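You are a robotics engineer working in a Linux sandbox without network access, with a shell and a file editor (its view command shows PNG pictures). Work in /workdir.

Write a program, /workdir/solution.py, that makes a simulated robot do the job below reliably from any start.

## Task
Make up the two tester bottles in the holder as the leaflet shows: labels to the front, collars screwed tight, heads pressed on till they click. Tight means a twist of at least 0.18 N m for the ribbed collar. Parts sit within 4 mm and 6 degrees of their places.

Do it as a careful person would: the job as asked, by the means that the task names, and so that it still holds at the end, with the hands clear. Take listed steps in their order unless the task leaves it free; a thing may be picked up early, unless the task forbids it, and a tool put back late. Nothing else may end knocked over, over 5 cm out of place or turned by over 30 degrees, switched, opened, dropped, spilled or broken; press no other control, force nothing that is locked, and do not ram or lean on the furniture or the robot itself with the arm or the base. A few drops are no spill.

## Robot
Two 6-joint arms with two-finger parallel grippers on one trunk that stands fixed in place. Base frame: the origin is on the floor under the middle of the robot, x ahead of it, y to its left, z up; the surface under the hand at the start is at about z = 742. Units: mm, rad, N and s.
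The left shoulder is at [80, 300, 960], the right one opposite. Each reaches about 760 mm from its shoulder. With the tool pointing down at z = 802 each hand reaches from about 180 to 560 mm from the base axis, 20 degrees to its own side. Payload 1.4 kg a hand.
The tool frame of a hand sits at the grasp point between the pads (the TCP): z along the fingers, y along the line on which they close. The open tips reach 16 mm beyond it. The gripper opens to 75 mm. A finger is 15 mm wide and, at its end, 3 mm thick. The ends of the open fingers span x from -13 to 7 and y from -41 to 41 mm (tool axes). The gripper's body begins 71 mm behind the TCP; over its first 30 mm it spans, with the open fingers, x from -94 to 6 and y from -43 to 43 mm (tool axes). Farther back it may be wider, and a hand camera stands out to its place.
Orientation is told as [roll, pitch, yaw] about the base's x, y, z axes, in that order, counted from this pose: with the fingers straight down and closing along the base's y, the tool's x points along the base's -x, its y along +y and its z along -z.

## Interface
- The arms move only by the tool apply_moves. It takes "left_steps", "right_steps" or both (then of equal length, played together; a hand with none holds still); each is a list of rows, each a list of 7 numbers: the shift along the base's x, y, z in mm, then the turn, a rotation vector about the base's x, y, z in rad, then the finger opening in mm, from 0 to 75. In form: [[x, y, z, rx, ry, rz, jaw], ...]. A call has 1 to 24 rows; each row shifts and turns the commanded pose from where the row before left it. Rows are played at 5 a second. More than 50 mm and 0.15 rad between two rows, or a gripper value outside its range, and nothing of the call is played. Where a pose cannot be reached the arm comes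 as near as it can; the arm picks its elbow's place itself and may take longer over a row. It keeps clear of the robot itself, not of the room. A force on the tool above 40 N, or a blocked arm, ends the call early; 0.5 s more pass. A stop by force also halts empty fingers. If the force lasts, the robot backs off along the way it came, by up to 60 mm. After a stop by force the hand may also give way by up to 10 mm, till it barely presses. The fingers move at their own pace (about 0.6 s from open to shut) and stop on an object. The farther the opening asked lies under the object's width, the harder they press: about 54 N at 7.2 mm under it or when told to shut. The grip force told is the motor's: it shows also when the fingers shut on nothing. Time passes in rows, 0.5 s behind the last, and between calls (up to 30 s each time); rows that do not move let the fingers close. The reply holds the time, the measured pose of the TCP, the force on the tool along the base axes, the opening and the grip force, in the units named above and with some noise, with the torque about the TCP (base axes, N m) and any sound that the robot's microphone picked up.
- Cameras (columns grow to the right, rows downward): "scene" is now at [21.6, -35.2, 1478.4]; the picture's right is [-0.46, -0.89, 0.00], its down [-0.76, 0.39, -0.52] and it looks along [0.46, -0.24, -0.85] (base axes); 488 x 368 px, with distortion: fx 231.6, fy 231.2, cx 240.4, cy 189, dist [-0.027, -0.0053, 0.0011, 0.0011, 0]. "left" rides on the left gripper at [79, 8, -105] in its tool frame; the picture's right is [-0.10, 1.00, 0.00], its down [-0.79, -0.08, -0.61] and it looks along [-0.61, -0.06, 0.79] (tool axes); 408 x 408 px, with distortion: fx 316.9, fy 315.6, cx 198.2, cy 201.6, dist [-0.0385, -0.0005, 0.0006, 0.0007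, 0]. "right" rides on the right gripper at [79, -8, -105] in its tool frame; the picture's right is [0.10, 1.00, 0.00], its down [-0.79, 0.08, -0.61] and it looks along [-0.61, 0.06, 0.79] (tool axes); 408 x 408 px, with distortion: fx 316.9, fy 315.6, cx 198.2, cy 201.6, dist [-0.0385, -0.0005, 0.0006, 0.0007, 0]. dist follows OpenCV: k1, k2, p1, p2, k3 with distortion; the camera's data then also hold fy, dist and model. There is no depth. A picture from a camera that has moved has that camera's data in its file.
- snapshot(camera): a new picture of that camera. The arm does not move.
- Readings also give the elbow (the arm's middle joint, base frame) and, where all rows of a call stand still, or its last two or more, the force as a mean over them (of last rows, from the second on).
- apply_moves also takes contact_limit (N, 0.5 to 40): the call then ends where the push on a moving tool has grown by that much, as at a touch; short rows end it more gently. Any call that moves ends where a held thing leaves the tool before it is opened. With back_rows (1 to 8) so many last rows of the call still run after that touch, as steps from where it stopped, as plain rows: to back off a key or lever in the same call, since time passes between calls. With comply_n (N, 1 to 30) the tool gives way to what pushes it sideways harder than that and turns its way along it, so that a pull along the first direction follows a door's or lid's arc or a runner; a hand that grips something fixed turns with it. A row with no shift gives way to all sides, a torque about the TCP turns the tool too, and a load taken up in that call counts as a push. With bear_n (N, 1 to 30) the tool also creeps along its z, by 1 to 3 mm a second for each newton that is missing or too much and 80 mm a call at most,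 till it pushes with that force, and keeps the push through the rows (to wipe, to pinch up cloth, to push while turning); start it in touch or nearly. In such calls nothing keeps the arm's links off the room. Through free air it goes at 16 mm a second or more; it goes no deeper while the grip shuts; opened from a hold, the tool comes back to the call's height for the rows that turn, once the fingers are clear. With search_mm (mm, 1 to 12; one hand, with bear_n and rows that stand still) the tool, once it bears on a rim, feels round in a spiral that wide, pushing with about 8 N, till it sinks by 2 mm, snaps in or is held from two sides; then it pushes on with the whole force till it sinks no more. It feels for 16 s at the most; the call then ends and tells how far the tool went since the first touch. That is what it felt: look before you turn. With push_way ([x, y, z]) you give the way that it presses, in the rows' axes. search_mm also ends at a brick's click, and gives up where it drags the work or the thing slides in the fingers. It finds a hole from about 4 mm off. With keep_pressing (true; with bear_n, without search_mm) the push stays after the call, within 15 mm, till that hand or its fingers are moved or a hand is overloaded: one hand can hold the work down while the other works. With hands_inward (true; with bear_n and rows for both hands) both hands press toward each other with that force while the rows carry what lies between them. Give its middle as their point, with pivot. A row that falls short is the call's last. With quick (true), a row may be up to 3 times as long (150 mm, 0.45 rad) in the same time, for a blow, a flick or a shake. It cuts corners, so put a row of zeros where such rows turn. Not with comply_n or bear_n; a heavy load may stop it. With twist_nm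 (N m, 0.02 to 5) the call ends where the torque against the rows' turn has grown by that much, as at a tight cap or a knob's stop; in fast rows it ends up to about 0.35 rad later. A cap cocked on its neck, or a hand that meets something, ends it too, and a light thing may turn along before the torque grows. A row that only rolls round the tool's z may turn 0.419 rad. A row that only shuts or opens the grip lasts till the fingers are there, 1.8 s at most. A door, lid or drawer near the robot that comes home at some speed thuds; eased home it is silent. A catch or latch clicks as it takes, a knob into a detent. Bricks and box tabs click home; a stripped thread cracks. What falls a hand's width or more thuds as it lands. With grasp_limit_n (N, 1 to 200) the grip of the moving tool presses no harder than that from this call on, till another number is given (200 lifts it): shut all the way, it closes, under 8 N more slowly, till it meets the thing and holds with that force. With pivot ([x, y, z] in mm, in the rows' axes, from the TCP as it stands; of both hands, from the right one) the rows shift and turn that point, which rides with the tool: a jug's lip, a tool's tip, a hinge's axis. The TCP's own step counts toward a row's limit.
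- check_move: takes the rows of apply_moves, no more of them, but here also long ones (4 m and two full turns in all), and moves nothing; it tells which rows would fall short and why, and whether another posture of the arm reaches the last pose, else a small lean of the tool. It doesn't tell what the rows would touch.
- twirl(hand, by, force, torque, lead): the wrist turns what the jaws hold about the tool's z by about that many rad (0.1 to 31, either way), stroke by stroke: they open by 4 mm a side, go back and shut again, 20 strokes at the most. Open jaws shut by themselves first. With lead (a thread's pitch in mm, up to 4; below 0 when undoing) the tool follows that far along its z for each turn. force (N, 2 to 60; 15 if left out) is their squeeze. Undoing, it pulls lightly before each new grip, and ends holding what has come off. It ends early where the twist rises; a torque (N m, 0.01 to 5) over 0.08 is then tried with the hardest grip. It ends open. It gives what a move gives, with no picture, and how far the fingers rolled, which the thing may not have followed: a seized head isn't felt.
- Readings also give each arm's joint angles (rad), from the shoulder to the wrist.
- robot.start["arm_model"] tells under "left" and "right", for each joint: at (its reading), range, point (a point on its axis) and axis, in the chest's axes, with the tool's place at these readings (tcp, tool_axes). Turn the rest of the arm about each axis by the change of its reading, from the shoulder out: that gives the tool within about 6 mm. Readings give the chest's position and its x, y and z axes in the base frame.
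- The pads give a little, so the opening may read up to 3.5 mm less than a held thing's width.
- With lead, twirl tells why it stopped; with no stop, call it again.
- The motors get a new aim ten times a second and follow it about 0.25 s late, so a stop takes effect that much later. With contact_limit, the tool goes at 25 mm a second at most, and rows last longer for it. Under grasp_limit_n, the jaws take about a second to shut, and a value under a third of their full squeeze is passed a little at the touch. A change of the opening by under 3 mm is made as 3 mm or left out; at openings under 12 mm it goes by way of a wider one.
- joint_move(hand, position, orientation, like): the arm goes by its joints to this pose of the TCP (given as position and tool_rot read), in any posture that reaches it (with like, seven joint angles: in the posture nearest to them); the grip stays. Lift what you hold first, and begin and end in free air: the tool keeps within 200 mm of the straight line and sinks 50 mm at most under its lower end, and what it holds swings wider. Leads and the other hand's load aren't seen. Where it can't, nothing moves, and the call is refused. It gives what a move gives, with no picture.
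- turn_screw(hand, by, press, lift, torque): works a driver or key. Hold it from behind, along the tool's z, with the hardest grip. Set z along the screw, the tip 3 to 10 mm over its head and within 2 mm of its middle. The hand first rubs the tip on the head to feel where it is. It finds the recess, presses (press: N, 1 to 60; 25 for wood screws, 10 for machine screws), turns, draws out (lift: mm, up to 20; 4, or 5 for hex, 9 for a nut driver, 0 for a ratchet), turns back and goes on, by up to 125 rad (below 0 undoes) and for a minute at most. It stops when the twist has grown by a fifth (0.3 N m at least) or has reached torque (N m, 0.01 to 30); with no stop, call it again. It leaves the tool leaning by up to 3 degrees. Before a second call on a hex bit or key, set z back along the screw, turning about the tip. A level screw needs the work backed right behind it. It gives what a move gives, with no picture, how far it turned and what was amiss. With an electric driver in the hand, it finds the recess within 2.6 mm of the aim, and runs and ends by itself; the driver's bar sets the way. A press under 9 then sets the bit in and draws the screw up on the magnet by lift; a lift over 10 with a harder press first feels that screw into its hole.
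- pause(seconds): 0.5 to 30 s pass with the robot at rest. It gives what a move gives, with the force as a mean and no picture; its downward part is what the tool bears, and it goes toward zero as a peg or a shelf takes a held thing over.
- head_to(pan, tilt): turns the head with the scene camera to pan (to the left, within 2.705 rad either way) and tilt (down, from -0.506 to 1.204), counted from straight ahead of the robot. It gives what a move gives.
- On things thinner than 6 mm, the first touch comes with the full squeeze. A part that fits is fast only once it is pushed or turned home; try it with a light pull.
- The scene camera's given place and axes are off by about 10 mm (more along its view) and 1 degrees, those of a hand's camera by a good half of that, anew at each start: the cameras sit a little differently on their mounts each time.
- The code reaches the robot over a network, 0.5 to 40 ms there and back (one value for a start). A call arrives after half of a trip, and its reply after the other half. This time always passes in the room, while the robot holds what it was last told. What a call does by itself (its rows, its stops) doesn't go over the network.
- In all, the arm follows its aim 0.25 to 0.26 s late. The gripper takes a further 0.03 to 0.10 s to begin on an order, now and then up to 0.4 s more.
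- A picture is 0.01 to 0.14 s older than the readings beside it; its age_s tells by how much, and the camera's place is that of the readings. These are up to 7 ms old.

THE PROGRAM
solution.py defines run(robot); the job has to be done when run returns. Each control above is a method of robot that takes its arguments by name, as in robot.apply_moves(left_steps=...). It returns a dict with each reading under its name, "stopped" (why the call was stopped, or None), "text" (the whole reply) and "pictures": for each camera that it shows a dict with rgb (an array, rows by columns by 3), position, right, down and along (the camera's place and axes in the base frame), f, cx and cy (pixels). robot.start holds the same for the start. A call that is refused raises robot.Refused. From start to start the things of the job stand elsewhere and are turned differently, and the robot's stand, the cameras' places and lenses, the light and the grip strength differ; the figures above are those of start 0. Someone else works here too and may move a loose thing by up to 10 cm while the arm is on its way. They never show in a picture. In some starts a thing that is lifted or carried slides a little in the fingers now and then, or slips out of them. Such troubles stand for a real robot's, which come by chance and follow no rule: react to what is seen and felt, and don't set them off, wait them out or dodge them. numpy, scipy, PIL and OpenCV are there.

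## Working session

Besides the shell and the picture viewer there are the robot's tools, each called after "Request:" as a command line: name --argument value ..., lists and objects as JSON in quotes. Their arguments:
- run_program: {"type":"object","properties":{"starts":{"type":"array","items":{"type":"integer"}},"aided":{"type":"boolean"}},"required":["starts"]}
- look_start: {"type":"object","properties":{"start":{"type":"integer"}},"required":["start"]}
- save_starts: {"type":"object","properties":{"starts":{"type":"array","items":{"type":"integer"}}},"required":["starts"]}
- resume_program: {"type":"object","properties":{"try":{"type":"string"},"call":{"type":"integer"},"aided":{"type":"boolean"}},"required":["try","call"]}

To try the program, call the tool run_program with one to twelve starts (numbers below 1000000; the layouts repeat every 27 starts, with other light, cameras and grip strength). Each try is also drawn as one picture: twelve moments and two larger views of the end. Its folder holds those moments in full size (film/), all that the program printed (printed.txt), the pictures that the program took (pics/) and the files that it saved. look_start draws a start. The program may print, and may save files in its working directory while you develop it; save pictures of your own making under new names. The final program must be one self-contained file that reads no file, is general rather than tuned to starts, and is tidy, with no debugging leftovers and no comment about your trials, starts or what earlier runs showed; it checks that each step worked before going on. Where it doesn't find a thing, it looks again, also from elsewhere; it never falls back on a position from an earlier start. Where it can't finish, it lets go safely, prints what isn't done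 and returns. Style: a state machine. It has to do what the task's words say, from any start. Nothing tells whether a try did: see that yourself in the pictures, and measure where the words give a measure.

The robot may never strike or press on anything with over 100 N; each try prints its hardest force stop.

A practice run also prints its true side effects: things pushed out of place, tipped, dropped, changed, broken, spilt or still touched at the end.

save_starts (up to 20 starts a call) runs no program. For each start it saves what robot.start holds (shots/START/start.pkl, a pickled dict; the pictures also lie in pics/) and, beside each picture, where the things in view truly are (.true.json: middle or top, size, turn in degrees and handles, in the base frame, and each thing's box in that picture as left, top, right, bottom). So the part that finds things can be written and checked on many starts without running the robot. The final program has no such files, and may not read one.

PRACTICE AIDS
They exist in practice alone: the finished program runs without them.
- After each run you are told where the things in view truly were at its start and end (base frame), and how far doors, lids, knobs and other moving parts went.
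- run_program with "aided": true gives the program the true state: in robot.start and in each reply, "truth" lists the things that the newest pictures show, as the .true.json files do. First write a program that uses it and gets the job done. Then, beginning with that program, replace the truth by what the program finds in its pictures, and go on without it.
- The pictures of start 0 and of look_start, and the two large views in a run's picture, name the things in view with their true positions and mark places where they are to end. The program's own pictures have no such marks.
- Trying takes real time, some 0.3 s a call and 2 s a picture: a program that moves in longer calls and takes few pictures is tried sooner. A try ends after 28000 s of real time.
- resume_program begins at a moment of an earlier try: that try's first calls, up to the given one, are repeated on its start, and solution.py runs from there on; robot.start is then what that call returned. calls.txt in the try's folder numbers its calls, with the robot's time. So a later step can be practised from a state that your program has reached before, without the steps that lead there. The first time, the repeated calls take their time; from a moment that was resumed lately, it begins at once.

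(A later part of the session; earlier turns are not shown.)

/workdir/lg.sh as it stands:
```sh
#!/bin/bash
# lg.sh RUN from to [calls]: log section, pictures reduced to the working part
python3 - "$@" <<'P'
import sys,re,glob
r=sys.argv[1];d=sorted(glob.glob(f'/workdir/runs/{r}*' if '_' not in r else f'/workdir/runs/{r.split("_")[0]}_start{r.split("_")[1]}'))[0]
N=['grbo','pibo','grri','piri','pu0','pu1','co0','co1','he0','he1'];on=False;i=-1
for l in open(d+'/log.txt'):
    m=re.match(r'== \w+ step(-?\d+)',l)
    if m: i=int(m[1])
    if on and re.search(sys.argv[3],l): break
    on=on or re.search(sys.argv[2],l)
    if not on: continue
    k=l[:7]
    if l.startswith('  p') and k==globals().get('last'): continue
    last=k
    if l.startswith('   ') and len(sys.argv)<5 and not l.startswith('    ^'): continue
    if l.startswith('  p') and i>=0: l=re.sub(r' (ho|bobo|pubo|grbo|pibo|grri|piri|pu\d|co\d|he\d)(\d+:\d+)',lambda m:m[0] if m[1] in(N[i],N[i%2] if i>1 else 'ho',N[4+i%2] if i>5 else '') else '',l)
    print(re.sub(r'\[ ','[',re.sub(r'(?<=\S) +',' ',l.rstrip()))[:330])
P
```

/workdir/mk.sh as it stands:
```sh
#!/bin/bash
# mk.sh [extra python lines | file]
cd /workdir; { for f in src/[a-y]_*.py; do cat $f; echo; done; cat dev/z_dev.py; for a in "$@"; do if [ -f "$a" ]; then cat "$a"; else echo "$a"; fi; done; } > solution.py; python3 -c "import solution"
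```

```bash
cd /workdir && ./lg.sh 060 'CARRY step4' 'PICK step5' 1 | cut -c1-190 | head -120
```

```text
== CARRY step4 pump call177 cpu0
== SET_ASIDE step4 pump call177 cpu0
   c178 t230 r n2 d[0.2 -0.4 -2.6] r[0.3 2.7 -0.1] j0 -> [556.7 -70.5 1098.1] F[-3.2 -1.5 -2.8] M[0.02, -0.05, -0.04] g11.2/19.2
   c179 t235 l n20 d[304.1 -454.3 -87.8] r[-8. -19.2 -123.7] j52 -> [525.4 48.8 952.7] F[3.7 -2.3 2.6] M[0.0, 0.11, 0.03] g52.4/0.1
   c180 t236 l n2 d[0. 0. 0.] r[0. 0. 0.] j75 -> [525.3 48.5 951.9] F[1.5 -0.5 1.3] M[-0.01, 0.03, 0.0] g75.1/0.1
  p1 l pu066:61 seat[10.9 -1.9 167.2] ax[-4.2 0.3] btilt0.0 inhand[-2. -0.1 4.2] a[-46.7 2.4] T[19. 4.4 6.3]/2 T[11.4 6. 1.5]
  p2 r pu0193:81 seat[7.9 4.4 167.5] ax[-2.9 -1.9] btilt0.0 inhand[-0.4 0.1 5.7] a[-47.5 -0.2] T[17.3 6.7 6.7]/2 T[11.4 6. 1.6]
  p3 l pu065:57 seat[11.2 4.7 168.1] ax[-3.8 -2.1] btilt0.0 inhand[-0.3 0.1 6. ] a[-47. -0.2] T[19.1 7.2 7.1]/2 T[11.5 6. 1.4]
   c184 t238 r n4 d[-0.1 1.2 -12.9] r[-3.1 2.7 0. ] j0 -> [556.6 -69.3 1085.1] F[-3.1 -2.3 -2.5] M[0.03, 0.0, 0.06] g11.2/19.7
   c185 t239 r n2 d[0.3 0. 1.6] r[0. -0.3 -0. ] j0 -> [557. -69.4 1086.1] F[4.4 2.7 2.1] M[-0.03, 0.11, 0.04] g11.2/19.3
  p4 r pu0199:80 seat[-1.5 0.3 153. ] ax[0.5 -0.2] btilt0.0 inhand[-0.4 0.1 6. ] a[-47.3 -0.2] T[17.1 8.4 4.2]/6 T[11.5 6. 1.4]
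  p5 l pu080:38 seat[-1.5 0.3 153. ] ax[0.5 -0.2] btilt0.0 inhand[-0.4 0.1 6. ] a[-47.3 -0.2] T[18.3 8.2 4.9]/6 T[11.6 5.9 1.1]
   c188 t241 r n2 d[-0.2 0.1 0.2] r[0.2 -0.5 0.1] j0 -> [556.1 -69.5 1084.4] F[3.1 1.9 1.1] M[-0.04, 0.01, -0.03] g11.2/19.0
      lag [0.6 0.3 2.3] [1.4 -0.8 -3.6 -2.1 3.6 -2.8]
   c189 t242 r n2 d[0.2 0.1 0.9] r[-0. -0.2 -0. ] j0 -> [556.5 -69.3 1085.4] F[-0.9 -0.4 -0.9] M[0.0, 0.03, -0.01] g11.2/19.6
   c190 t242 r n2 d[0.1 0. 0.5] r[-0. -0.1 -0. ] j0 -> [556.9 -69.3 1086.9] F[-1.2 -0.7 -2.2] M[0.01, 0.01, 0.01] g11.2/19.6
  p6 r pu0190:81 seat[-2.8 -1.1 153.7] ax[1.1 0.4] btilt0.0 inhand[-0.3 0.1 6. ] a[-47.8 -0.2] T[15.9 8.7 3.6]/5 T[11.6 5.9 1.1]
  p7 l pu080:43 seat[-2.8 -1.1 153.7] ax[1.1 0.4] btilt0.0 inhand[-0.3 0.1 6. ] a[-47.8 -0.2] T[16.1 8.6 3.4]/5 T[11.7 5.8 0.9]
   c193 t244 r n2 d[-0. 0.1 0.1] r[0.5 -0.8 0. ] j0 -> [557. -69.7 1085.4] F[4. 2.1 1.7] M[-0.03, 0.03, 0.04] g11.2/19.9
   c194 t245 r n2 d[-0. 0.1 0.8] r[0.1 -0.1 0. ] j0 -> [557. -69.7 1085.4] F[3.7 1.7 1.5] M[-0.03, 0.03, -0.03] g11.2/19.2
      lag [-0.2 0.5 1.9] [0.2 -2.6 -0.4 -2.1 -1.8 2.7]
   c195 t246 r n2 d[-0.1 0.2 0.6] r[0.1 -0.1 0. ] j0 -> [556.8 -69.2 1085.6] F[0.4 0.3 -0.2] M[-0.01, 0.03, 0.02] g11.2/19.3
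   c196 t247 r n2 d[0. 0. 0.5] r[0.1 -0.1 -0. ] j0 -> [557.2 -69.7 1087.4] F[4. 1.2 1.8] M[0.0, 0.0, -0.02] g11.2/18.9
  p8 r pu0190:85 seat[-3.2 -1.8 153.9] ax[1.2 0.4] btilt0.0 inhand[-0.3 0.1 6. ] a[-48.5 -0.1] T[15.2 6.9 3.5]/4 T[11.7 5.8 0.9]
  p9 l pu080:58 seat[-5.7 -2. 153.7] ax[1.9 0.5] btilt0.0 inhand[-0.3 0.1 5.8] a[-48.8 -0.1] T[13.9 6.5 3.4]/4 T[11.7 5.9 0.8]
   c199 t248 r n3 d[0.3 0.1 -0.1] r[0.9 -1.7 -0. ] j0 -> [557.7 -68.9 1087.3] F[5.8 2.4 2.9] M[0.01, 0.1, -0.01] g11.2/19.4
  p10 r pu0191:88 seat[-0.6 -0.5 153.8] ax[0.4 0.2] btilt0.0 inhand[-0.3 0.1 6. ] a[-49. -0.1] T[13.1 6.2 3.5]/2 T[11.7 5.9 0.8]
  p11 l pu079:77 seat[-5.3 -1.5 153.4] ax[2. 0.5] btilt0.0 inhand[-0.4 0.1 6. ] a[-49.8 -0.1] T[11.4 5. 2.9]/2 T[11.8 5.7 0.7]
   c202 t250 r n4 d[-0.5 -0.1 -9.5] r[1. -1.8 -0. ] j0 -> [556.4 -68.9 1077.7] F[-4. -2.8 -2. ] M[-0.05, 0.07, 0.05] g11.2/19.6
  p12 r pu0195:91 seat[-2.1 -0.4 143.6] ax[0.7 0.4] btilt0.0 inhand[-0. 0.1 6.1] a[-50.1 0. ] T[11.1 5.2 2.1] T[11.8 5.7 0.7]
  p13 l pu079:92 seat[-0.7 -0.2 143.9] ax[0.4 0.3] btilt0.0 inhand[-0.1 0.1 6.2] a[-50. 0.] T[11.9 5.3 2.4] T[11.8 5.5 0.6]
   c205 t254 r n15 d[-0.5 0.3 -104.1] r[0.3 -0.2 -0. ] j0 -> [557.1 -69.7 976. ] F[0.6 0.3 2.1] M[-0.01, 0.03, 0.01] g11.2/19.8
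      lag [-0.9 0.9 -2.3] [1.8 2.4 3.1 -1.6 -0.9 1.3]
   c206 t255 r n2 d[-0. 0.2 -0.3] r[0. 0. 0.] j0 -> [557. -69.7 976.1] F[-0.3 0.5 1.1] M[0.01, 0.06, 0.02] g11.2/19.4
      lag [-0.5 0.8 -2. ] [1.5 2.7 2.5 -2.6 -0.7 1.1]
   c207 t256 r n2 d[-0.2 0.3 -0.6] r[0. 0.1 0. ] j0 -> [555.9 -68.8 975.2] F[2.1 0. 0.9] M[-0.04, 0.04, 0.02] g11.2/19.4
   c208 t257 r n2 d[0.2 -0. -0.3] r[0. 0.1 -0. ] j0 -> [556.2 -68.4 974.4] F[-0.6 0.5 1.4] M[-0.04, 0.02, -0.01] g11.2/19.3
  p14 r pu0179:88 seat[-1.9 0. 39.6] ax[0.4 0.1] btilt0.0 inhand[-0.2 0.1 6.2] a[-50.1 0. ] T[10.7 3.6 1.1] T[11.8 5.4 0.6]
  p15 l pu085:75 seat[-2.1 -0. 39.6] ax[0.6 0.1] btilt0.0 inhand[-0.4 0.1 6.6] a[-50.2 0. ] T[11. 3.5 1.1] T[11.9 5.2 0.7]
   c211 t258 r n2 d[0.3 0.1 0.4] r[0.2 -0.6 0. ] j0 -> [556.5 -69.2 973.4] F[-4.7 -2.1 0.2] M[0.0, -0.04, 0.02] g11.2/19.3
   c212 t259 r n2 d[-0. 0.1 0.3] r[0. -0.1 -0. ] j0 -> [556.5 -69.1 973.6] F[-1.8 -0.2 0.1] M[-0.04, 0.02, 0.0] g11.2/19.8
  p16 r pu0178:88 seat[-1.3 0.6 38.8] ax[0.4 0. ] btilt0.0 inhand[-0.4 0.1 6.6] a[-50.2 0. ] T[11.3 3.9 1.3]/1 T[11.9 5.1 0.7]
  p17 l pu090:72 seat[-1.4 0.6 38.8] ax[0.5 0. ] btilt0.0 inhand[-0.4 0.1 6.6] a[-50.3 0. ] T[11.3 3.8 1.3]/1 T[11.9 5. 0.7]
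   c215 t261 r n2 d[0.6 -0.8 0.3] r[0.1 -0.2 -0. ] j0 -> [557.3 -68.9 974.4] F[1.4 0.5 0.5] M[-0.03, 0.04, -0.03] g11.2/19.5
  p18 r pu0177:89 seat[-1.3 0.8 39.5] ax[0.5 0. ] btilt0.0 inhand[-0.3 0.1 6.5] a[-50.4 0. ] T[10.4 3. 2. ]/1 T[11.9 5. 0.7]
  p19 l pu091:76 seat[1.6 1.4 39.5] ax[-0.3 -0.2] btilt0.0 inhand[-0.6 0.1 6.9] a[-50. -0.] T[11.9 3.7 2. ]/1 T[11.9 4.8 0.6]
   c218 t262 r n2 d[-0.4 -0.5 0.4] r[-0.2 0.4 0. ] j0 -> [556.9 -68.9 974.9] F[-1.2 -0.3 -1.6] M[0.01, -0.01, 0.01] g11.2/18.9
   c219 t263 r n2 d[-0. -0.3 -0. ] r[-0.1 0.1 0. ] j0 -> [556.9 -68.9 975. ] F[-0.5 -1.1 -1.5] M[-0.01, -0.01, -0.04] g11.2/18.9
   c220 t264 r n2 d[-0. -0.3 -0. ] r[-0.1 0.1 0. ] j0 -> [557. -69.8 975. ] F[4.9 2.2 -0.5] M[-0.02, 0.02, -0.04] g11.2/19.6
  p20 r pu0178:89 seat[-0.6 0.8 39.7] ax[0.3 -0.1] btilt0.0 inhand[-0.5 0.1 6.8] a[-50.2 0. ] T[10.8 3.8 1.2]/1 T[11.9 4.8 0.7]
  p21 l pu092:72 seat[0.6 1. 39.7] ax[-0.1 -0.2] btilt0.0 inhand[-0.5 0.1 6.8] a[-50. 0.] T[11.3 4. 1.2]/1 T[11.9 4.7 0.6]
   c223 t266 r n3 d[0.2 -0.5 -9.8] r[-0.1 0.1 -0. ] j0 -> [557.2 -70.3 966.1] F[-0.8 0.4 1.2] M[-0.01, 0.03, -0.02] g11.2/20.0
  p22 r pu0174:90 seat[-0.4 0. 31.5] ax[0.3 -0. ] btilt0.0 inhand[-0.5 0.1 6.8] a[-50.2 0. ] T[11.2 3.1 1. ]/1 T[11.9 4.7 0.6]
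  p23 l pu080:73 seat[0.5 0.2 31.5] ax[-0.1 -0.1] btilt0.0 inhand[-0.5 0.1 6.8] a[-50. 0.] T[11.6 3.2 1.1]/1 T[12. 4.6 0.7]
   c226 t269 r n8 d[-0.1 0.1 -30.3] r[-0. 0. -0.1] j0 -> [557.5 -70.4 935.9] F[0.2 0.6 1.7] M[-0.05, 0.01, -0.02] g11.2/19.6
   c227 t270 r n2 d[0. 0. 0.] r[0. 0. 0.] j27 -> [557.3 -70.3 935.9] F[-0.4 -0.1 1. ] M[-0.02, 0.0, 0.0] g27.2/0.1
   c228 t271 r n5 d[-25. -13.1 35.1] r[0.1 0. 0. ] j27 -> [534. -82.2 971.4] F[5.1 2.7 0. ] M[-0.02, -0.01, -0.08] g27.2/0.0
      lag [-1.8 -1.2 -1. ] [-0.8 -4.8 6.6 3.3 -0.5 -0.7]
  p24 l pu082:81 seat[0.6 -1.2 0.5] ax[-0. 0.3] btilt0.0 T[12. 3.7 1.1] T[12. 4.7 0.8]
  p25 r pu0155:87 seat[0.5 -0.4 0.5] ax[0. 0.] btilt0.0 T[11.8 3.9 1.2] T[12. 4.6 0.8]
== CHOOSE step4 pump call230 cpu8
  p26 s grbo60:69 pu020:83 T[11.8 3.8 1.1] T[13.1 4.6 0.6]
== PICK step4 pump call231 cpu8
   c232 t277 l n20 d[-304.8 454.9 87.9] r[7.8 19.7 123.4] j75 -> [223.2 504.2 1040.2] F[1.8 2.3 1.6] M[-0.01, -0.02, -0.01] g75.1/0.0
      lag [-2.2 -0.7 -0.1] [-4.2 -10.2 9.9 -2.9 1.1 -0.8]
   c233 t278 r n3 d[-3.1 -1.8 -5.5] r[3.9 -8. 0.3] j27 -> [529.4 -84.7 964.6] F[2.6 1.5 0.6] M[-0.06, 0.04, 0.01] g27.2/0.1
  p27 r pu0141:88 T[11.6 3.6 1.1] T[13.1 4.7 0.6]
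   c235 t280 r n4 d[16.9 8.7 -18. ] r[0.1 -0.3 0.1] j27 -> [545.2 -76. 947. ] F[-1.3 -0.7 1.3] M[-0.04, 0.09, -0.01] g27.2/0.0
  p28 r pu0174:89 T[11.6 3.7 1.1] T[13.1 4.7 0.6]
   c237 t281 r n4 d[10.8 7.5 -13.1] r[0.1 -0. 0.3] j27 -> [556.6 -69. 934.9] F[-3.8 -1.7 0.1] M[0.02, -0.03, 0.02] g27.2/0.0
  p29 r pu0157:90 T[11.6 3.7 1. ] T[13.1 4.6 0.6]
   c239 t284 r n3 d[0. 0. 0.] r[0. 0. 0.] j0 {'grasp_limit_n': 20} -> [556.9 -69. 934.1] F[1.1 0. 0.8] M[0.02, -0.01, 0.0] g11.2/19.3
   c240 t287 r n15 d[0.1 -1.6 164.7] r[-0.1 0.1 0.1] j0 -> [557.3 -70.4 1098.4] F[-0.6 0.1 -1.3] M[0.03, -0.02, 0.0] g11.2/19.3
== CHOOSE step4 pump call240 cpu9
  p30 s grbo60:70 pu028:70 inhand[-0.5 -0.2 5.9] a[-53.2 1. ] T[14.8 3.8 2.2] T[13.1 4.7 0.6]
== CARRY step4 pump call241 cpu9
   c242 t290 r n12 d[-111.3 248.3 3.9] r[-0.9 1.2 23.8] j0 -> [445. 178.1 1104.3] F[-3.8 -4.4 -1.9] M[0.03, -0.07, 0.08] g11.2/18.4
   c243 t294 l n16 d[145.9 -226.4 -88.9] r[-3.8 -20.6 -98.5] j75 -> [366.7 277.1 951.8] F[0.5 0.4 0.7] M[-0.01, 0.05, 0.0] g75.1/0.1
  p31 l grbo219:93 pu068:68 seat[-1.1 0.9 161.4] ax[1.3 0.8] btilt0.1 inhand[-0.2 -0.5 10.2] a[-53.9 0.6] T[17.8 6.9 -1.8]/2 T[12.6 4.9 0.8]
  p32 r pu0182:80 seat[-2.7 2. 162.1] ax[1.5 0.2] btilt0.1 inhand[-2.3 0.2 8. ] a[-53.7 0.1] T[16.6 7.2 -1.1]/2 T[12.7 5. 0.8]
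  p33 l grbo219:93 pu067:62 seat[-1.9 2.5 161.9] ax[1.5 0.2] btilt0.1 inhand[-2.5 0.2 8.4] a[-53.7 0.1] T[17.1 7.6 -1.4]/2 T[12.6 4.9 0.8]
== INSERT step4 pump call246 cpu11
   c247 t296 r n3 d[-2.2 -3.1 -7. ] r[0.5 -1.5 0.3] j0 -> [442.5 175.3 1094.4] F[2.7 3.2 1.3] M[-0.04, 0.03, -0.02] g11.2/18.9
   c248 t297 r n2 d[0.4 -0.1 -0.4] r[-0. -0. -0.1] j0 -> [442.9 175.6 1094.4] F[-3.9 -5.1 -3.5] M[0.08, -0.01, 0.06] g11.2/18.8
   c249 t298 r n2 d[0.2 -0.2 0.2] r[0. -0. 0.] j0 -> [443.6 175.2 1095. ] F[1.3 1.3 0.7] M[0.03, 0.01, -0.01] g11.2/19.5
  p34 r pu0182:77 seat[-0.3 -1. 153.4] ax[0.1 0.3] btilt0.1 inhand[-2.2 0.2 7.8] a[-53.7 0.3] T[16.1 8.2 1.2]/1 T[12.6 4.9 0.8]
  p35 l grbo219:93 pu076:86 seat[-4.4 -3.8 152.4] ax[0.9 1. ] btilt0.1 inhand[-1.7 0.1 6.9] a[-54. 0.3] T[13.7 6.2 0.2]/1 T[12.6 4.9 0.9]
   c252 t300 r n2 d[1.6 1.5 1.1] r[1. -0.6 -0.1] j0 -> [445.5 175.9 1096.2] F[3. 2.5 2.1] M[-0.05, 0.09, -0.02] g11.2/18.9
   c253 t301 r n2 d[-0.2 0.1 -0.3] r[-0. 0. 0.] j0 -> [445.4 176. 1096. ] F[0.7 2. 1.5] M[-0.01, 0.05, -0.01] g11.2/19.1
  p36 r pu0182:85 seat[0.6 -0.3 154.2] ax[-0.1 -0.1] btilt0.1 inhand[-1.6 0.1 6.7] a[-53.9 0.3] T[14.7 5.6 0. ]/1 T[12.6 4.9 0.9]
  p37 l grbo219:94 pu075:88 seat[-0. -0.5 153.5] ax[-0.1 -0.1] btilt0.1 inhand[-1.4 0.1 6.4] a[-53.9 0.3] T[14.1 5.3 -0.6]/1 T[12.6 5. 0.9]
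   c256 t303 r n3 d[0.5 0.8 -9.4] r[-0.2 0.1 -0. ] j0 -> [445.5 176.6 1086.5] F[1.9 2.4 1.6] M[0.02, 0.03, -0.02] g11.2/18.9
  p38 r pu0182:83 seat[0.4 0.1 144.3] ax[-0.2 -0.2] btilt0.1 inhand[-1.4 0. 6.3] a[-53.8 0.3] T[14.2 4.8 0.2]/1 T[12.6 5. 0.9]
  p39 l grbo214:94 pu082:86 seat[0.2 -0.2 144.5] ax[-0.2 -0.2] btilt0.1 inhand[-1.3 0. 6.2] a[-53.9 0.3] T[14.1 4.6 0.4]/1 T[12.6 5. 0.9]
   c259 t307 r n15 d[-0.3 2. -104.8] r[-0.2 0.1 0. ] j0 -> [445.8 178.3 983. ] F[0.2 0.5 1. ] M[-0.03, 0.06, 0.0] g11.2/18.6
   c260 t308 r n2 d[-0.4 -0. -1.4] r[-0.2 0.1 0. ] j0 -> [444.8 179.2 981.3] F[0.9 2.7 -0.6] M[-0.04, -0.01, -0.02] g11.2/18.8
  p40 r grbo78:93 pu0172:94 seat[0.7 0.3 40.9] ax[-0.1 -0.1] btilt0.1 inhand[-1.2 0.1 6.1] a[-53.9 0.2] T[13.3 5.3 1.7] T[12.4 5. 0.9]
  p41 l grbo210:95 pu091:72 seat[-0.2 -0.5 41. ] ax[0.1 0.1] btilt0.1 inhand[-1.2 0.1 5.9] a[-53.9 0.2] T[12.8 4.8 1.7] T[12.4 5.2 0.7]
   c263 t310 r n4 d[-0.4 0.8 -10.8] r[0.1 -0.1 0.1] j0 -> [444.3 179.1 972.2] F[-0.6 -0.4 1.2] M[-0.05, 0.02, 0.01] g11.2/18.9
      lag [0.3 0.6 -2.1] [0.4 5.2 -0.1 -4.8 0.7 0. ]
  p42 r grbo77:91 pu0158:93 seat[0.3 0.6 32. ] ax[0.1 -0.2] btilt0.1 inhand[-1.2 0.1 6. ] a[-53.9 0.1] T[14. 5.4 1.4] T[12.4 5.1 0.4]
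  p43 l grbo205:96 pu087:73 seat[-0.6 -0.1 32.1] ax[0.2 -0.2] btilt0.1 inhand[-1.1 0. 5.7] a[-54. 0.1] T[13.6 4.9 1.5] T[12.5 5.3 0.4]
   c266 t313 r n8 d[0.1 0.7 -30.9] r[-0.2 -0.1 0. ] j0 -> [444.5 180.3 940.5] F[-0.3 -0.2 0.9] M[-0.02, 0.03, 0.01] g11.2/19.3
== RELEASE step4 pump call266 cpu14
   c267 t314 r n2 d[0. 0. 0.] r[0. 0. 0.] j27 -> [444.5 180.3 940.7] F[-0.1 0.1 0.7] M[0.04, -0.04, -0.03] g27.2/0.1
   c268 t315 r n5 d[-19.7 -25.4 31.6] r[0. 0. 0.1] j27 -> [426.5 155.5 972. ] F[3.8 5.3 -1.9] M[0.04, -0.05, -0.02] g27.2/0.2
== CHECK step4 pump call268 cpu14
  p44 l grbo194:94 pu088:64 seat[0.4 -1. 0.8] ax[0. 0.6] btilt0.1 T[13. 5.4 1.2] T[12.4 5.3 0.4]
  p45 r grbo71:91 pu0105:91 seat[1.9 -0.4 0.4] ax[-0.3 0. ] btilt0.1 T[14.1 5.4 0.8] T[12.4 5.4 0.4]
== CHOOSE step4 pump call270 cpu15
  p46 s grbo36:75 pu06:75 T[12. 3.7 0.8] T[12.6 5.7 0.4]
```

```bash
cd /workdir && ./mk.sh; df -h /workdir | tail -1
```

```text
/dev/vda        252G  7.7G   74G  10% /
```

Request:
run_program --starts '[308,309,312,313,314,315,316,317,318,319,320,321]' --aided true

```text
start 308: the program ran to its end; ended at 560 s after 256 calls; force stops 0; side effects: none; picture: runs/061_start308/film.png
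truly, at the start (base frame, mm): green bottle middle [486.0, 157.0, 835.0], turned 48.0 degrees; pump middle [555.0, -241.0, 860.0], turned -84.0 degrees; pink bottle middle [473.0, 233.0, 835.0], turned -21.0 degrees; pink neck ring middle [392.0, 145.0, 761.0], turned -30.0 degrees; pump middle [562.0, -310.0, 860.0], turned -84.0 degrees; ribbed collar middle [463.0, -207.0, 765.0], turned -84.0 degrees; pump head middle [461.0, -310.0, 766.0], turned -84.0 degrees; ribbed collar middle [469.0, -259.0, 765.0], turned -84.0 degrees; pump head middle [505.0, -354.0, 766.0], turned 61.0 degrees; bottle board middle [450.0, 231.0, 751.0], turned -84.0 degrees; pump board middle [511.0, -280.0, 831.0], turned -84.0 degrees; orange towel middle [644.0, 447.0, 774.0], its own corners [[703.0, 333.0, 749.0], [599.0, 451.0, 751.0], [681.0, 491.0, 785.0], [687.0, 373.0, 790.0]], 17% lying open
truly, at the end (base frame, mm): green bottle middle [456.0, 21.0, 839.0], turned -85.0 degrees; green neck ring middle [657.0, 238.0, 753.0], turned -22.0 degrees; pump middle [555.0, -241.0, 860.0], turned -84.0 degrees; pink bottle middle [465.0, -79.0, 839.0], turned -86.0 degrees; pink neck ring middle [392.0, 145.0, 761.0], turned -30.0 degrees; pump middle [562.0, -310.0, 860.0], turned -84.0 degrees; ribbed collar middle [463.0, -207.0, 765.0], turned -84.0 degrees; pump head middle [461.0, -310.0, 766.0], turned -84.0 degrees; ribbed collar middle [469.0, -259.0, 765.0], turned -84.0 degrees; pump head middle [505.0, -354.0, 766.0], turned 61.0 degrees; pump board middle [511.0, -280.0, 831.0], turned -84.0 degrees
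pink bottle for the holder: it is not where it was
green ring for the green bottle: it is not where it was
green ring for the green bottle: it can't be got at
green ring for the green bottle: it can't be got at
green ring for the green bottle: it can't be got at
green ring for the green bottle: it can't be got at
green ring for the green bottle: it can't be got at
green ring for the green bottle: it can't be got at
green ring for the green bottle: it can't be got at
green ring for the green bottle: it can't be got at
Not done: green ring for the green bottle; pink ring for the pink bottle; pump for the green bottle; pump for the pink bottle; collar for the green bottle; collar for the pink bottle; head for the green bottle; head for the pink bottle

start 309: the program ran to its end; ended at 188 s after 123 calls; force stops 0; side effects: none; picture: runs/061_start309/film.png
truly, at the start (base frame, mm): green bottle middle [489.0, 329.0, 832.0], turned -88.0 degrees; green neck ring middle [357.0, 357.0, 755.0], turned 15.0 degrees; pump middle [559.0, -69.0, 857.0], turned -73.0 degrees; pink bottle middle [499.0, 462.0, 832.0], turned -95.0 degrees; pink neck ring middle [434.0, 357.0, 758.0], turned -95.0 degrees; pump middle [579.0, -136.0, 857.0], turned -73.0 degrees; ribbed collar middle [478.0, -40.0, 762.0], turned 88.0 degrees; pump head middle [479.0, -155.0, 763.0], turned -73.0 degrees; ribbed collar middle [477.0, -103.0, 762.0], turned -73.0 degrees; pump head middle [494.0, -203.0, 763.0], turned -73.0 degrees; pump board middle [523.0, -117.0, 828.0], turned -73.0 degrees; bottle board middle [448.0, 378.0, 748.0], turned -88.0 degrees; teal t-shirt middle [782.0, -280.0, 772.0], its own corners (two of the hem, then the upper outer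 ends) [[848.0, -286.0, 745.0], [803.0, -205.0, 745.0], [769.0, -184.0, 745.0], [841.0, -352.0, 745.0]], the middle of its top edge [681.0, -277.0, 746.0], 20% lying open
truly, at the end (base frame, mm): green bottle middle [447.0, 180.0, 836.0], turned -80.0 degrees; green neck ring middle [357.0, 357.0, 755.0], turned 15.0 degrees; pump middle [559.0, -69.0, 857.0], turned -73.0 degrees; pink bottle middle [318.0, -48.0, 763.0], turned 52.0 degrees; pink neck ring middle [434.0, 357.0, 758.0], turned -95.0 degrees; pump middle [579.0, -136.0, 857.0], turned -73.0 degrees; ribbed collar middle [478.0, -40.0, 762.0], turned 88.0 degrees; pump head middle [479.0, -155.0, 763.0], turned -73.0 degrees; ribbed collar middle [477.0, -103.0, 762.0], turned -73.0 degrees; pump head middle [494.0, -203.0, 763.0], turned -73.0 degrees; bottle board middle [448.0, 378.0, 748.0], turned -88.0 degrees
pink bottle for the holder: the left arm is at the end of its reach
pink bottle for the holder: the left arm is at the end of its reach
pink bottle for the holder: the left arm is at the end of its reach
pink bottle for the holder: the left arm is at the end of its reach
pink bottle for the holder: the left arm is at the end of its reach
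pink bottle for the holder: the left arm is at the end of its reach
pink bottle for the holder: the left arm is at the end of its reach
pink bottle for the holder: the left arm is at the end of its reach
pink bottle for the holder: the left arm is at the end of its reach
Not done: pink bottle for the holder; green ring for the green bottle; pink ring for the pink bottle; pump for the green bottle; pump for the pink bottle; collar for the green bottle; collar for the pink bottle; head for the green bottle; head for the pink bottle

start 312: the program ran to its end; ended at 1419 s after 599 calls; force stops 0; side effects: none; picture: runs/061_start312/film.png
truly, at the start (base frame, mm): green bottle middle [589.0, 53.0, 836.0], turned -103.0 degrees; green neck ring middle [466.0, 172.0, 754.0], turned 56.0 degrees; pump middle [555.0, -351.0, 861.0], turned -96.0 degrees; pink bottle middle [598.0, 170.0, 836.0], turned -151.0 degrees; pink neck ring middle [504.0, 112.0, 762.0], turned -24.0 degrees; pump middle [548.0, -421.0, 861.0], turned -96.0 degrees; ribbed collar middle [461.0, -274.0, 766.0], turned -168.0 degrees; pump head middle [449.0, -400.0, 767.0], turned -96.0 degrees; ribbed collar middle [467.0, -351.0, 766.0], turned -96.0 degrees; pump head middle [444.0, -449.0, 767.0], turned -96.0 degrees; bottle board middle [561.0, 110.0, 752.0], turned -103.0 degrees; pump board middle [504.0, -381.0, 832.0], turned -96.0 degrees; orange towel middle [779.0, 305.0, 775.0], its own corners [[815.0, 182.0, 750.0], [736.0, 318.0, 752.0], [825.0, 341.0, 786.0], [807.0, 224.0, 791.0]], 17% lying open
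truly, at the end (base frame, mm): green bottle middle [509.0, -76.0, 840.0], turned -96.0 degrees; green neck ring middle [466.0, 172.0, 754.0], turned 56.0 degrees; pump middle [555.0, -351.0, 861.0], turned -96.0 degrees; pink bottle middle [593.0, -198.0, 791.0], turned -95.0 degrees; pink neck ring middle [504.0, 112.0, 762.0], turned -24.0 degrees; pump middle [548.0, -421.0, 861.0], turned -96.0 degrees; ribbed collar middle [461.0, -274.0, 766.0], turned -168.0 degrees; pump head middle [449.0, -400.0, 767.0], turned -96.0 degrees; ribbed collar middle [467.0, -351.0, 766.0], turned -96.0 degrees; pump head middle [444.0, -449.0, 767.0], turned -96.0 degrees; pump board middle [504.0, -381.0, 832.0], turned -96.0 degrees
pink bottle for the holder: it has turned in the fingers
pink bottle for the holder: it does not sit right
pink bottle for the holder: it is not where it was
pink bottle for the holder: no grip on it has served
pink bottle for the holder: no grip on it has served
pink bottle for the holder: no grip on it has served
pink bottle for the holder: no grip on it has served
pink bottle for the holder: no grip on it has served
pink bottle for the holder: no grip on it has served
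Not done: pink bottle for the holder; green ring for the green bottle; pink ring for the pink bottle; pump for the green bottle; pump for the pink bottle; collar for the green bottle; collar for the pink bottle; head for the green bottle; head for the pink bottle

start 313: the program ran to its end; ended at 944 s after 668 calls; force stops 0; side effects: none; picture: runs/061_start313/film.png
truly, at the start (base frame, mm): green bottle middle [505.0, 45.0, 836.0], turned -7.0 degrees; green neck ring middle [418.0, 203.0, 759.0], turned 56.0 degrees; pump middle [448.0, -348.0, 860.0], turned -101.0 degrees; pink bottle middle [542.0, 158.0, 836.0], turned -101.0 degrees; pink neck ring middle [446.0, 86.0, 762.0], turned -101.0 degrees; pump middle [435.0, -417.0, 860.0], turned -101.0 degrees; ribbed collar middle [371.0, -289.0, 766.0], turned -101.0 degrees; pump head middle [338.0, -386.0, 767.0], turned -101.0 degrees; ribbed collar middle [360.0, -340.0, 766.0], turned -101.0 degrees; pump head middle [328.0, -435.0, 767.0], turned -101.0 degrees; bottle board middle [493.0, 117.0, 752.0], turned -101.0 degrees; pump board middle [394.0, -373.0, 832.0], turned -101.0 degrees; orange towel middle [736.0, 282.0, 774.0], its own corners [[759.0, 157.0, 749.0], [694.0, 300.0, 751.0], [785.0, 314.0, 785.0], [755.0, 199.0, 790.0]], 17% lying open; teal t-shirt middle [569.0, -621.0, 775.0], its own corners (two of the hem, then the upper outer ends) [[627.0, -652.0, 749.0], [616.0, -560.0, 749.0], [592.0, -528.0, 749.0], [596.0, -711.0, 749.0]], the middle of its top edge [475.0, -581.0, 749.0], 20% lying open; bottle holder middle [415.0, -117.0, 774.0], turned -101.0 degrees
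truly, at the end (base frame, mm): green bottle middle [430.0, -69.0, 840.0], turned -103.0 degrees; green neck ring middle [429.0, -70.0, 894.0], turned 21.0 degrees; pump middle [430.0, -70.0, 864.0], turned -54.0 degrees; pink bottle middle [410.0, -167.0, 840.0], turned -101.0 degrees; pink neck ring middle [408.0, -166.0, 894.0], turned -136.0 degrees; pump middle [410.0, -167.0, 864.0], turned -40.0 degrees; ribbed collar middle [410.0, -167.0, 915.0], turned -92.0 degrees; pump head middle [418.0, -67.0, 959.0], turned -102.0 degrees; ribbed collar middle [430.0, -69.0, 915.0], turned -151.0 degrees; pump head middle [397.0, -164.0, 958.0], turned -102.0 degrees; pump board middle [394.0, -373.0, 832.0], turned -101.0 degrees
collar for the pink bottle: it is not where it was
Both testers are made up.

start 314: the program ran to its end; ended at 815 s after 588 calls; force stops 0; side effects: none; picture: runs/061_start314/film.png
truly, at the start (base frame, mm): green bottle middle [543.0, 86.0, 826.0], turned -80.0 degrees; pump middle [540.0, -307.0, 851.0], turned -88.0 degrees; pink bottle middle [531.0, 209.0, 826.0], turned -90.0 degrees; pink neck ring middle [396.0, 133.0, 749.0], turned 170.0 degrees; ribbed collar middle [450.0, -267.0, 756.0], turned -88.0 degrees; pump head middle [441.0, -370.0, 757.0], turned -88.0 degrees; ribbed collar middle [452.0, -319.0, 756.0], turned -88.0 degrees; pump head middle [443.0, -420.0, 757.0], turned -88.0 degrees; pump board middle [493.0, -344.0, 822.0], turned -88.0 degrees; bottle holder middle [463.0, -86.0, 764.0], turned -90.0 degrees; bottle board middle [492.0, 159.0, 742.0], turned -90.0 degrees
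truly, at the end (base frame, mm): green bottle middle [468.0, -36.0, 830.0], turned -90.0 degrees; green neck ring middle [468.0, -36.0, 884.0], turned -128.0 degrees; pump middle [468.0, -37.0, 855.0], turned -60.0 degrees; pink bottle middle [468.0, -137.0, 830.0], turned -91.0 degrees; pink neck ring middle [467.0, -136.0, 884.0], turned 155.0 degrees; pump middle [468.0, -137.0, 855.0], turned -49.0 degrees; ribbed collar middle [468.0, -36.0, 905.0], turned -40.0 degrees; pump head middle [455.0, -37.0, 949.0], turned -89.0 degrees; ribbed collar middle [468.0, -137.0, 905.0], turned -68.0 degrees; pump head middle [455.0, -137.0, 949.0], turned -91.0 degrees; pump board middle [493.0, -344.0, 822.0], turned -88.0 degrees
Both testers are made up.

start 315: the program ran to its end; ended at 761 s after 578 calls; force stops 0; side effects: none; picture: runs/061_start315/film.png
truly, at the start (base frame, mm): green bottle middle [599.0, 212.0, 829.0], turned -95.0 degrees; green neck ring middle [530.0, 351.0, 755.0], turned 97.0 degrees; pump middle [587.0, -204.0, 854.0], turned -93.0 degrees; pink bottle middle [607.0, 312.0, 829.0], turned -95.0 degrees; pink neck ring middle [534.0, 198.0, 755.0], turned 57.0 degrees; pump middle [583.0, -274.0, 854.0], turned -93.0 degrees; ribbed collar middle [487.0, -122.0, 757.0], turned -7.0 degrees; pump head middle [483.0, -257.0, 760.0], turned -93.0 degrees; ribbed collar middle [480.0, -189.0, 759.0], turned -179.0 degrees; pump head middle [480.0, -307.0, 760.0], turned -93.0 degrees
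truly, at the end (base frame, mm): green bottle middle [528.0, 70.0, 833.0], turned -93.0 degrees; green neck ring middle [528.0, 70.0, 887.0], turned 36.0 degrees; pump middle [529.0, 70.0, 858.0], turned -62.0 degrees; pink bottle middle [523.0, -31.0, 833.0], turned -93.0 degrees; pink neck ring middle [523.0, -30.0, 887.0], turned 19.0 degrees; pump middle [523.0, -30.0, 858.0], turned -68.0 degrees; ribbed collar middle [523.0, -31.0, 908.0], turned -72.0 degrees; pump head middle [516.0, 71.0, 952.0], turned -95.0 degrees; ribbed collar middle [528.0, 70.0, 908.0], turned -177.0 degrees; pump head middle [510.0, -30.0, 953.0], turned -93.0 degrees
Both testers are made up.

start 316: the program ran to its end; ended at 828 s after 608 calls; force stops 0; side effects: none; picture: runs/061_start316/film.png
truly, at the start (base frame, mm): green bottle middle [556.0, 198.0, 826.0], turned -176.0 degrees; green neck ring middle [630.0, 236.0, 744.0], turned -33.0 degrees; pump middle [624.0, -189.0, 850.0], turned -84.0 degrees; pink bottle middle [549.0, 349.0, 826.0], turned 33.0 degrees; pink neck ring middle [436.0, 238.0, 752.0], turned 25.0 degrees; pump middle [632.0, -259.0, 850.0], turned -84.0 degrees; ribbed collar middle [532.0, -156.0, 756.0], turned -84.0 degrees; pump head middle [530.0, -259.0, 757.0], turned -84.0 degrees; ribbed collar middle [538.0, -208.0, 756.0], turned -84.0 degrees; pump head middle [543.0, -313.0, 757.0], turned 59.0 degrees; bottle board middle [505.0, 266.0, 742.0], turned -79.0 degrees
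truly, at the end (base frame, mm): green bottle middle [517.0, 68.0, 830.0], turned -82.0 degrees; green neck ring middle [517.0, 68.0, 884.0], turned -79.0 degrees; pump middle [518.0, 69.0, 854.0], turned -58.0 degrees; pink bottle middle [531.0, -31.0, 830.0], turned -82.0 degrees; pink neck ring middle [531.0, -30.0, 884.0], turned -14.0 degrees; pump middle [531.0, -31.0, 854.0], turned -52.0 degrees; ribbed collar middle [517.0, 68.0, 905.0], turned -112.0 degrees; pump head middle [505.0, 67.0, 949.0], turned -83.0 degrees; ribbed collar middle [531.0, -31.0, 905.0], turned -44.0 degrees; pump head middle [518.0, -33.0, 949.0], turned -81.0 degrees
Both testers are made up.

start 317: the program ran to its end; ended at 811 s after 584 calls; force stops 0; side effects: none; picture: runs/061_start317/film.png
truly, at the start (base frame, mm): green bottle middle [544.0, 141.0, 818.0], turned -131.0 degrees; green neck ring middle [455.0, 270.0, 744.0], turned -120.0 degrees; pump middle [477.0, -270.0, 843.0], turned -100.0 degrees; pink bottle middle [575.0, 247.0, 818.0], turned -159.0 degrees; pink neck ring middle [429.0, 165.0, 744.0], turned -174.0 degrees; pump middle [465.0, -339.0, 843.0], turned -100.0 degrees; ribbed collar middle [398.0, -212.0, 748.0], turned -100.0 degrees; pump head middle [367.0, -310.0, 749.0], turned -100.0 degrees; ribbed collar middle [389.0, -263.0, 748.0], turned -100.0 degrees; pump head middle [358.0, -360.0, 749.0], turned -100.0 degrees; pump board middle [424.0, -296.0, 814.0], turned -100.0 degrees; bottle board middle [513.0, 209.0, 734.0], turned -97.0 degrees
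truly, at the end (base frame, mm): green bottle middle [453.0, 9.0, 822.0], turned -100.0 degrees; green neck ring middle [452.0, 9.0, 876.0], turned -147.0 degrees; pump middle [454.0, 8.0, 847.0], turned -27.0 degrees; pink bottle middle [435.0, -90.0, 822.0], turned -100.0 degrees; pink neck ring middle [435.0, -89.0, 876.0], turned 84.0 degrees; pump middle [436.0, -90.0, 847.0], turned -59.0 degrees; ribbed collar middle [435.0, -90.0, 897.0], turned -77.0 degrees; pump head middle [441.0, 11.0, 941.0], turned -100.0 degrees; ribbed collar middle [453.0, 9.0, 897.0], turned -123.0 degrees; pump head middle [423.0, -88.0, 941.0], turned -101.0 degrees; pump board middle [424.0, -296.0, 814.0], turned -100.0 degrees
Both testers are made up.

start 318: the program ran to its end; ended at 788 s after 554 calls; force stops 0; side effects: none; picture: runs/061_start318/film.png
truly, at the start (base frame, mm): green bottle middle [493.0, 298.0, 828.0], turned -87.0 degrees; green neck ring middle [423.0, 402.0, 754.0], turned -33.0 degrees; pump middle [522.0, -116.0, 853.0], turned -87.0 degrees; pink bottle middle [493.0, 437.0, 828.0], turned -120.0 degrees; pink neck ring middle [419.0, 274.0, 754.0], turned 61.0 degrees; pump middle [526.0, -186.0, 853.0], turned -87.0 degrees; ribbed collar middle [432.0, -78.0, 758.0], turned -87.0 degrees; pump head middle [424.0, -180.0, 759.0], turned -87.0 degrees; ribbed collar middle [435.0, -130.0, 758.0], turned -87.0 degrees; pump head middle [427.0, -230.0, 759.0], turned -87.0 degrees; pump board middle [476.0, -154.0, 824.0], turned -87.0 degrees; bottle holder middle [433.0, 99.0, 766.0], turned -87.0 degrees; teal t-shirt middle [706.0, -352.0, 768.0], its own corners (two of the hem, then the upper outer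 ends) [[770.0, -367.0, 742.0], [737.0, -281.0, 742.0], [705.0, -256.0, 741.0], [754.0, -432.0, 741.0]], the middle of its top edge [605.0, -336.0, 742.0], 20% lying open; bottle board middle [451.0, 346.0, 744.0], turned -87.0 degrees
truly, at the end (base frame, mm): green bottle middle [435.0, 150.0, 832.0], turned -87.0 degrees; green neck ring middle [434.0, 150.0, 886.0], turned -20.0 degrees; pump middle [436.0, 150.0, 857.0], turned -24.0 degrees; pink bottle middle [440.0, 49.0, 832.0], turned -87.0 degrees; pink neck ring middle [439.0, 49.0, 886.0], turned 16.0 degrees; pump middle [440.0, 49.0, 857.0], turned -62.0 degrees; ribbed collar middle [435.0, 150.0, 907.0], turned -79.0 degrees; pump head middle [423.0, 149.0, 951.0], turned -87.0 degrees; ribbed collar middle [440.0, 49.0, 907.0], turned -83.0 degrees; pump head middle [427.0, 49.0, 951.0], turned -88.0 degrees; bottle board middle [451.0, 346.0, 744.0], turned -87.0 degrees
Both testers are made up.

start 319: the program ran to its end; ended at 902 s after 644 calls; force stops 0; side effects: none; picture: runs/061_start319/film.png
truly, at the start (base frame, mm): green bottle middle [564.0, 50.0, 828.0], turned 164.0 degrees; green neck ring middle [482.0, 173.0, 752.0], turned 70.0 degrees; pump middle [500.0, -355.0, 853.0], turned -103.0 degrees; pink bottle middle [587.0, 137.0, 828.0], turned 137.0 degrees; pink neck ring middle [480.0, 114.0, 754.0], turned 163.0 degrees; ribbed collar middle [426.0, -260.0, 756.0], turned -138.0 degrees; pump head middle [389.0, -390.0, 759.0], turned -103.0 degrees; ribbed collar middle [412.0, -344.0, 758.0], turned -103.0 degrees; pump head middle [378.0, -439.0, 759.0], turned -103.0 degrees; pump board middle [446.0, -378.0, 824.0], turned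 -103.0 degrees; bottle holder middle [473.0, -123.0, 766.0], turned -103.0 degrees; bottle board middle [556.0, 110.0, 744.0], turned -103.0 degrees
truly, at the end (base frame, mm): green bottle middle [488.0, -75.0, 832.0], turned -104.0 degrees; green neck ring middle [489.0, -75.0, 886.0], turned 54.0 degrees; pump middle [489.0, -76.0, 857.0], turned -61.0 degrees; pink bottle middle [466.0, -173.0, 832.0], turned -103.0 degrees; pink neck ring middle [466.0, -173.0, 886.0], turned 128.0 degrees; pump middle [466.0, -173.0, 857.0], turned -78.0 degrees; ribbed collar middle [466.0, -173.0, 907.0], turned 143.0 degrees; pump head middle [476.0, -73.0, 951.0], turned -103.0 degrees; ribbed collar middle [488.0, -75.0, 907.0], turned -56.0 degrees; pump head middle [454.0, -170.0, 951.0], turned -103.0 degrees; pump board middle [446.0, -378.0, 824.0], turned -103.0 degrees
Both testers are made up.

start 320: the program ran to its end; ended at 934 s after 673 calls; force stops 0; side effects: none; picture: runs/061_start320/film.png
truly, at the start (base frame, mm): green bottle middle [450.0, 308.0, 827.0], turned -84.0 degrees; green neck ring middle [322.0, 435.0, 751.0], turned 70.0 degrees; pump middle [563.0, -79.0, 852.0], turned -77.0 degrees; pink bottle middle [422.0, 446.0, 827.0], turned 119.0 degrees; pink neck ring middle [433.0, 367.0, 753.0], turned 4.0 degrees; pump middle [578.0, -147.0, 852.0], turned -77.0 degrees; ribbed collar middle [468.0, -56.0, 757.0], turned -77.0 degrees; pump head middle [478.0, -159.0, 758.0], turned -77.0 degrees; ribbed collar middle [479.0, -107.0, 757.0], turned -77.0 degrees; pump head middle [489.0, -208.0, 758.0], turned -77.0 degrees; pump board middle [524.0, -124.0, 823.0], turned -77.0 degrees; bottle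 board middle [405.0, 354.0, 743.0], turned -84.0 degrees; bottle holder middle [439.0, 118.0, 765.0], turned -77.0 degrees; teal t-shirt middle [785.0, -279.0, 767.0], its own corners (two of the hem, then the upper outer ends) [[850.0, -283.0, 741.0], [803.0, -204.0, 741.0], [767.0, -185.0, 740.0], [846.0, -350.0, 740.0]], the middle of its top edge [683.0, -281.0, 741.0], 20% lying open
truly, at the end (base frame, mm): green bottle middle [432.0, 168.0, 831.0], turned -77.0 degrees; green neck ring middle [431.0, 168.0, 885.0], turned -42.0 degrees; pump middle [433.0, 168.0, 856.0], turned -30.0 degrees; pink bottle middle [454.0, 70.0, 831.0], turned -77.0 degrees; pink neck ring middle [453.0, 69.0, 885.0], turned -12.0 degrees; pump middle [454.0, 70.0, 856.0], turned -45.0 degrees; ribbed collar middle [432.0, 168.0, 906.0], turned -121.0 degrees; pump head middle [420.0, 165.0, 950.0], turned -77.0 degrees; ribbed collar middle [454.0, 70.0, 906.0], turned -103.0 degrees; pump head middle [442.0, 67.0, 950.0], turned -78.0 degrees; bottle board middle [405.0, 354.0, 743.0], turned -84.0 degrees; orange towel middle [568.0, 614.0, 766.0], its own corners [[641.0, 509.0, 741.0], [523.0, 613.0, 743.0], [600.0, 662.0, 777.0], [620.0, 546.0, 782.0]], 17% lying open
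pink bottle for the holder: it is not where it was
Both testers are made up.

start 321: the program ran to its end; ended at 767 s after 554 calls; force stops 0; side effects: none; picture: runs/061_start321/film.png
truly, at the start (base frame, mm): green bottle middle [496.0, 183.0, 829.0], turned -110.0 degrees; green neck ring middle [453.0, 244.0, 755.0], turned 50.0 degrees; pump middle [582.0, -216.0, 854.0], turned -83.0 degrees; pink bottle middle [545.0, 286.0, 829.0], turned -157.0 degrees; pink neck ring middle [411.0, 186.0, 755.0], turned 27.0 degrees; pump middle [591.0, -285.0, 854.0], turned -83.0 degrees; ribbed collar middle [489.0, -184.0, 759.0], turned -83.0 degrees; pump head middle [490.0, -287.0, 760.0], turned -83.0 degrees; ribbed collar middle [496.0, -236.0, 759.0], turned -83.0 degrees; pump head middle [496.0, -337.0, 760.0], turned -83.0 degrees; bottle board middle [475.0, 243.0, 745.0], turned -110.0 degrees; bottle holder middle [477.0, -7.0, 767.0], turned -83.0 degrees
truly, at the end (base frame, mm): green bottle middle [475.0, 42.0, 833.0], turned -83.0 degrees; green neck ring middle [474.0, 42.0, 887.0], turned 0.0 degrees; pump middle [476.0, 42.0, 858.0], turned -42.0 degrees; pink bottle middle [488.0, -57.0, 833.0], turned -83.0 degrees; pink neck ring middle [487.0, -58.0, 887.0], turned -2.0 degrees; pump middle [488.0, -57.0, 858.0], turned -42.0 degrees; ribbed collar middle [475.0, 42.0, 908.0], turned -102.0 degrees; pump head middle [463.0, 40.0, 952.0], turned -83.0 degrees; ribbed collar middle [488.0, -57.0, 908.0], turned -15.0 degrees; pump head middle [475.0, -58.0, 952.0], turned -83.0 degrees
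Both testers are made up.
```

```bash
cd /workdir; ./lg.sh 061_308 'step1' 'ZZZ' | grep -E "^==|^!!|find|hints" | cut -c1-150 | head -42; grep -E "find grri" runs/061_start308/log.txt | head -3; grep -h -o '"name": "green neck ring"[^}]*' shots/*/pics/*.true.json | head -0
```

```text
== PICK step1 pink bottle call67 cpu28
!! Trouble it is not where it was
== RECOVER step1 pink bottle call73 cpu29
== CHOOSE step1 pink bottle call76 cpu29
== LOCATE step1 pink bottle call77 cpu29
  hints [411.5 338.5 765.5] ([417.0, 375.0, 770.0], 158.0, 94)
  find pibo True [388.9 290. 777.1] h109 t94 ([417.0, 375.0, 770.0], 158.0, 94)
== PICK step1 pink bottle call86 cpu45
== CHOOSE step1 pink bottle call96 cpu60
== SET_ASIDE step1 pink bottle call97 cpu61
== CHOOSE step1 pink bottle call110 cpu66
== PICK step1 pink bottle call111 cpu67
== CHOOSE step1 pink bottle call124 cpu68
== CARRY step1 pink bottle call125 cpu68
== INSERT step1 pink bottle call132 cpu71
== RELEASE step1 pink bottle call147 cpu74
== CHECK step1 pink bottle call149 cpu74
== CHOOSE step1 pink bottle call152 cpu75
== PICK step2 green ring call153 cpu75
  find grri True [654.2 223.4 744. ] h117 t0 ([650.0, 235.0, 753.0], -22.0, 0)
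!! Trouble it is not where it was
== RECOVER step2 green ring call157 cpu77
== CHOOSE step2 green ring call160 cpu77
== LOCATE step2 green ring call161 cpu77
  hints [657.6 223.1 750.1] ([657.0, 238.0, 753.0], -22.0, 0)
  find grri True [660.3 226.3 744.1] h155 t0 ([657.0, 238.0, 753.0], -22.0, 0)
== PICK step2 green ring call170 cpu85
== RAKE step2 green ring call170 cpu85
!! Trouble it can't be got at
== RECOVER step2 green ring call170 cpu99
== CHOOSE step2 green ring call174 cpu99
== LOCATE step2 green ring call175 cpu99
  hints [657. 225.4 750.1] ([657.0, 238.0, 753.0], -22.0, 0)
  find grri True [660.1 226.7 744.1] h-39 t0 ([657.0, 238.0, 753.0], -22.0, 0)
== PICK step2 green ring call183 cpu106
== RAKE step2 green ring call183 cpu106
!! Trouble it can't be got at
== RECOVER step2 green ring call183 cpu119
== CHOOSE step2 green ring call186 cpu119
== LOCATE step2 green ring call187 cpu119
  hints [656.3 223.7 750.1] ([657.0, 238.0, 753.0], -22.0, 0)
  find grri True [659.4 226.1 744.1] h-11 t0 ([657.0, 238.0, 753.0], -22.0, 0)
  find grri True [584.5 198.  744.3] h-177 t0 ([577.0, 207.0, 753.0], -24.0, 0)
  find grri True [654.2 223.4 744. ] h117 t0 ([650.0, 235.0, 753.0], -22.0, 0)
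  find grri True [660.3 226.3 744.1] h155 t0 ([657.0, 238.0, 753.0], -22.0, 0)
```

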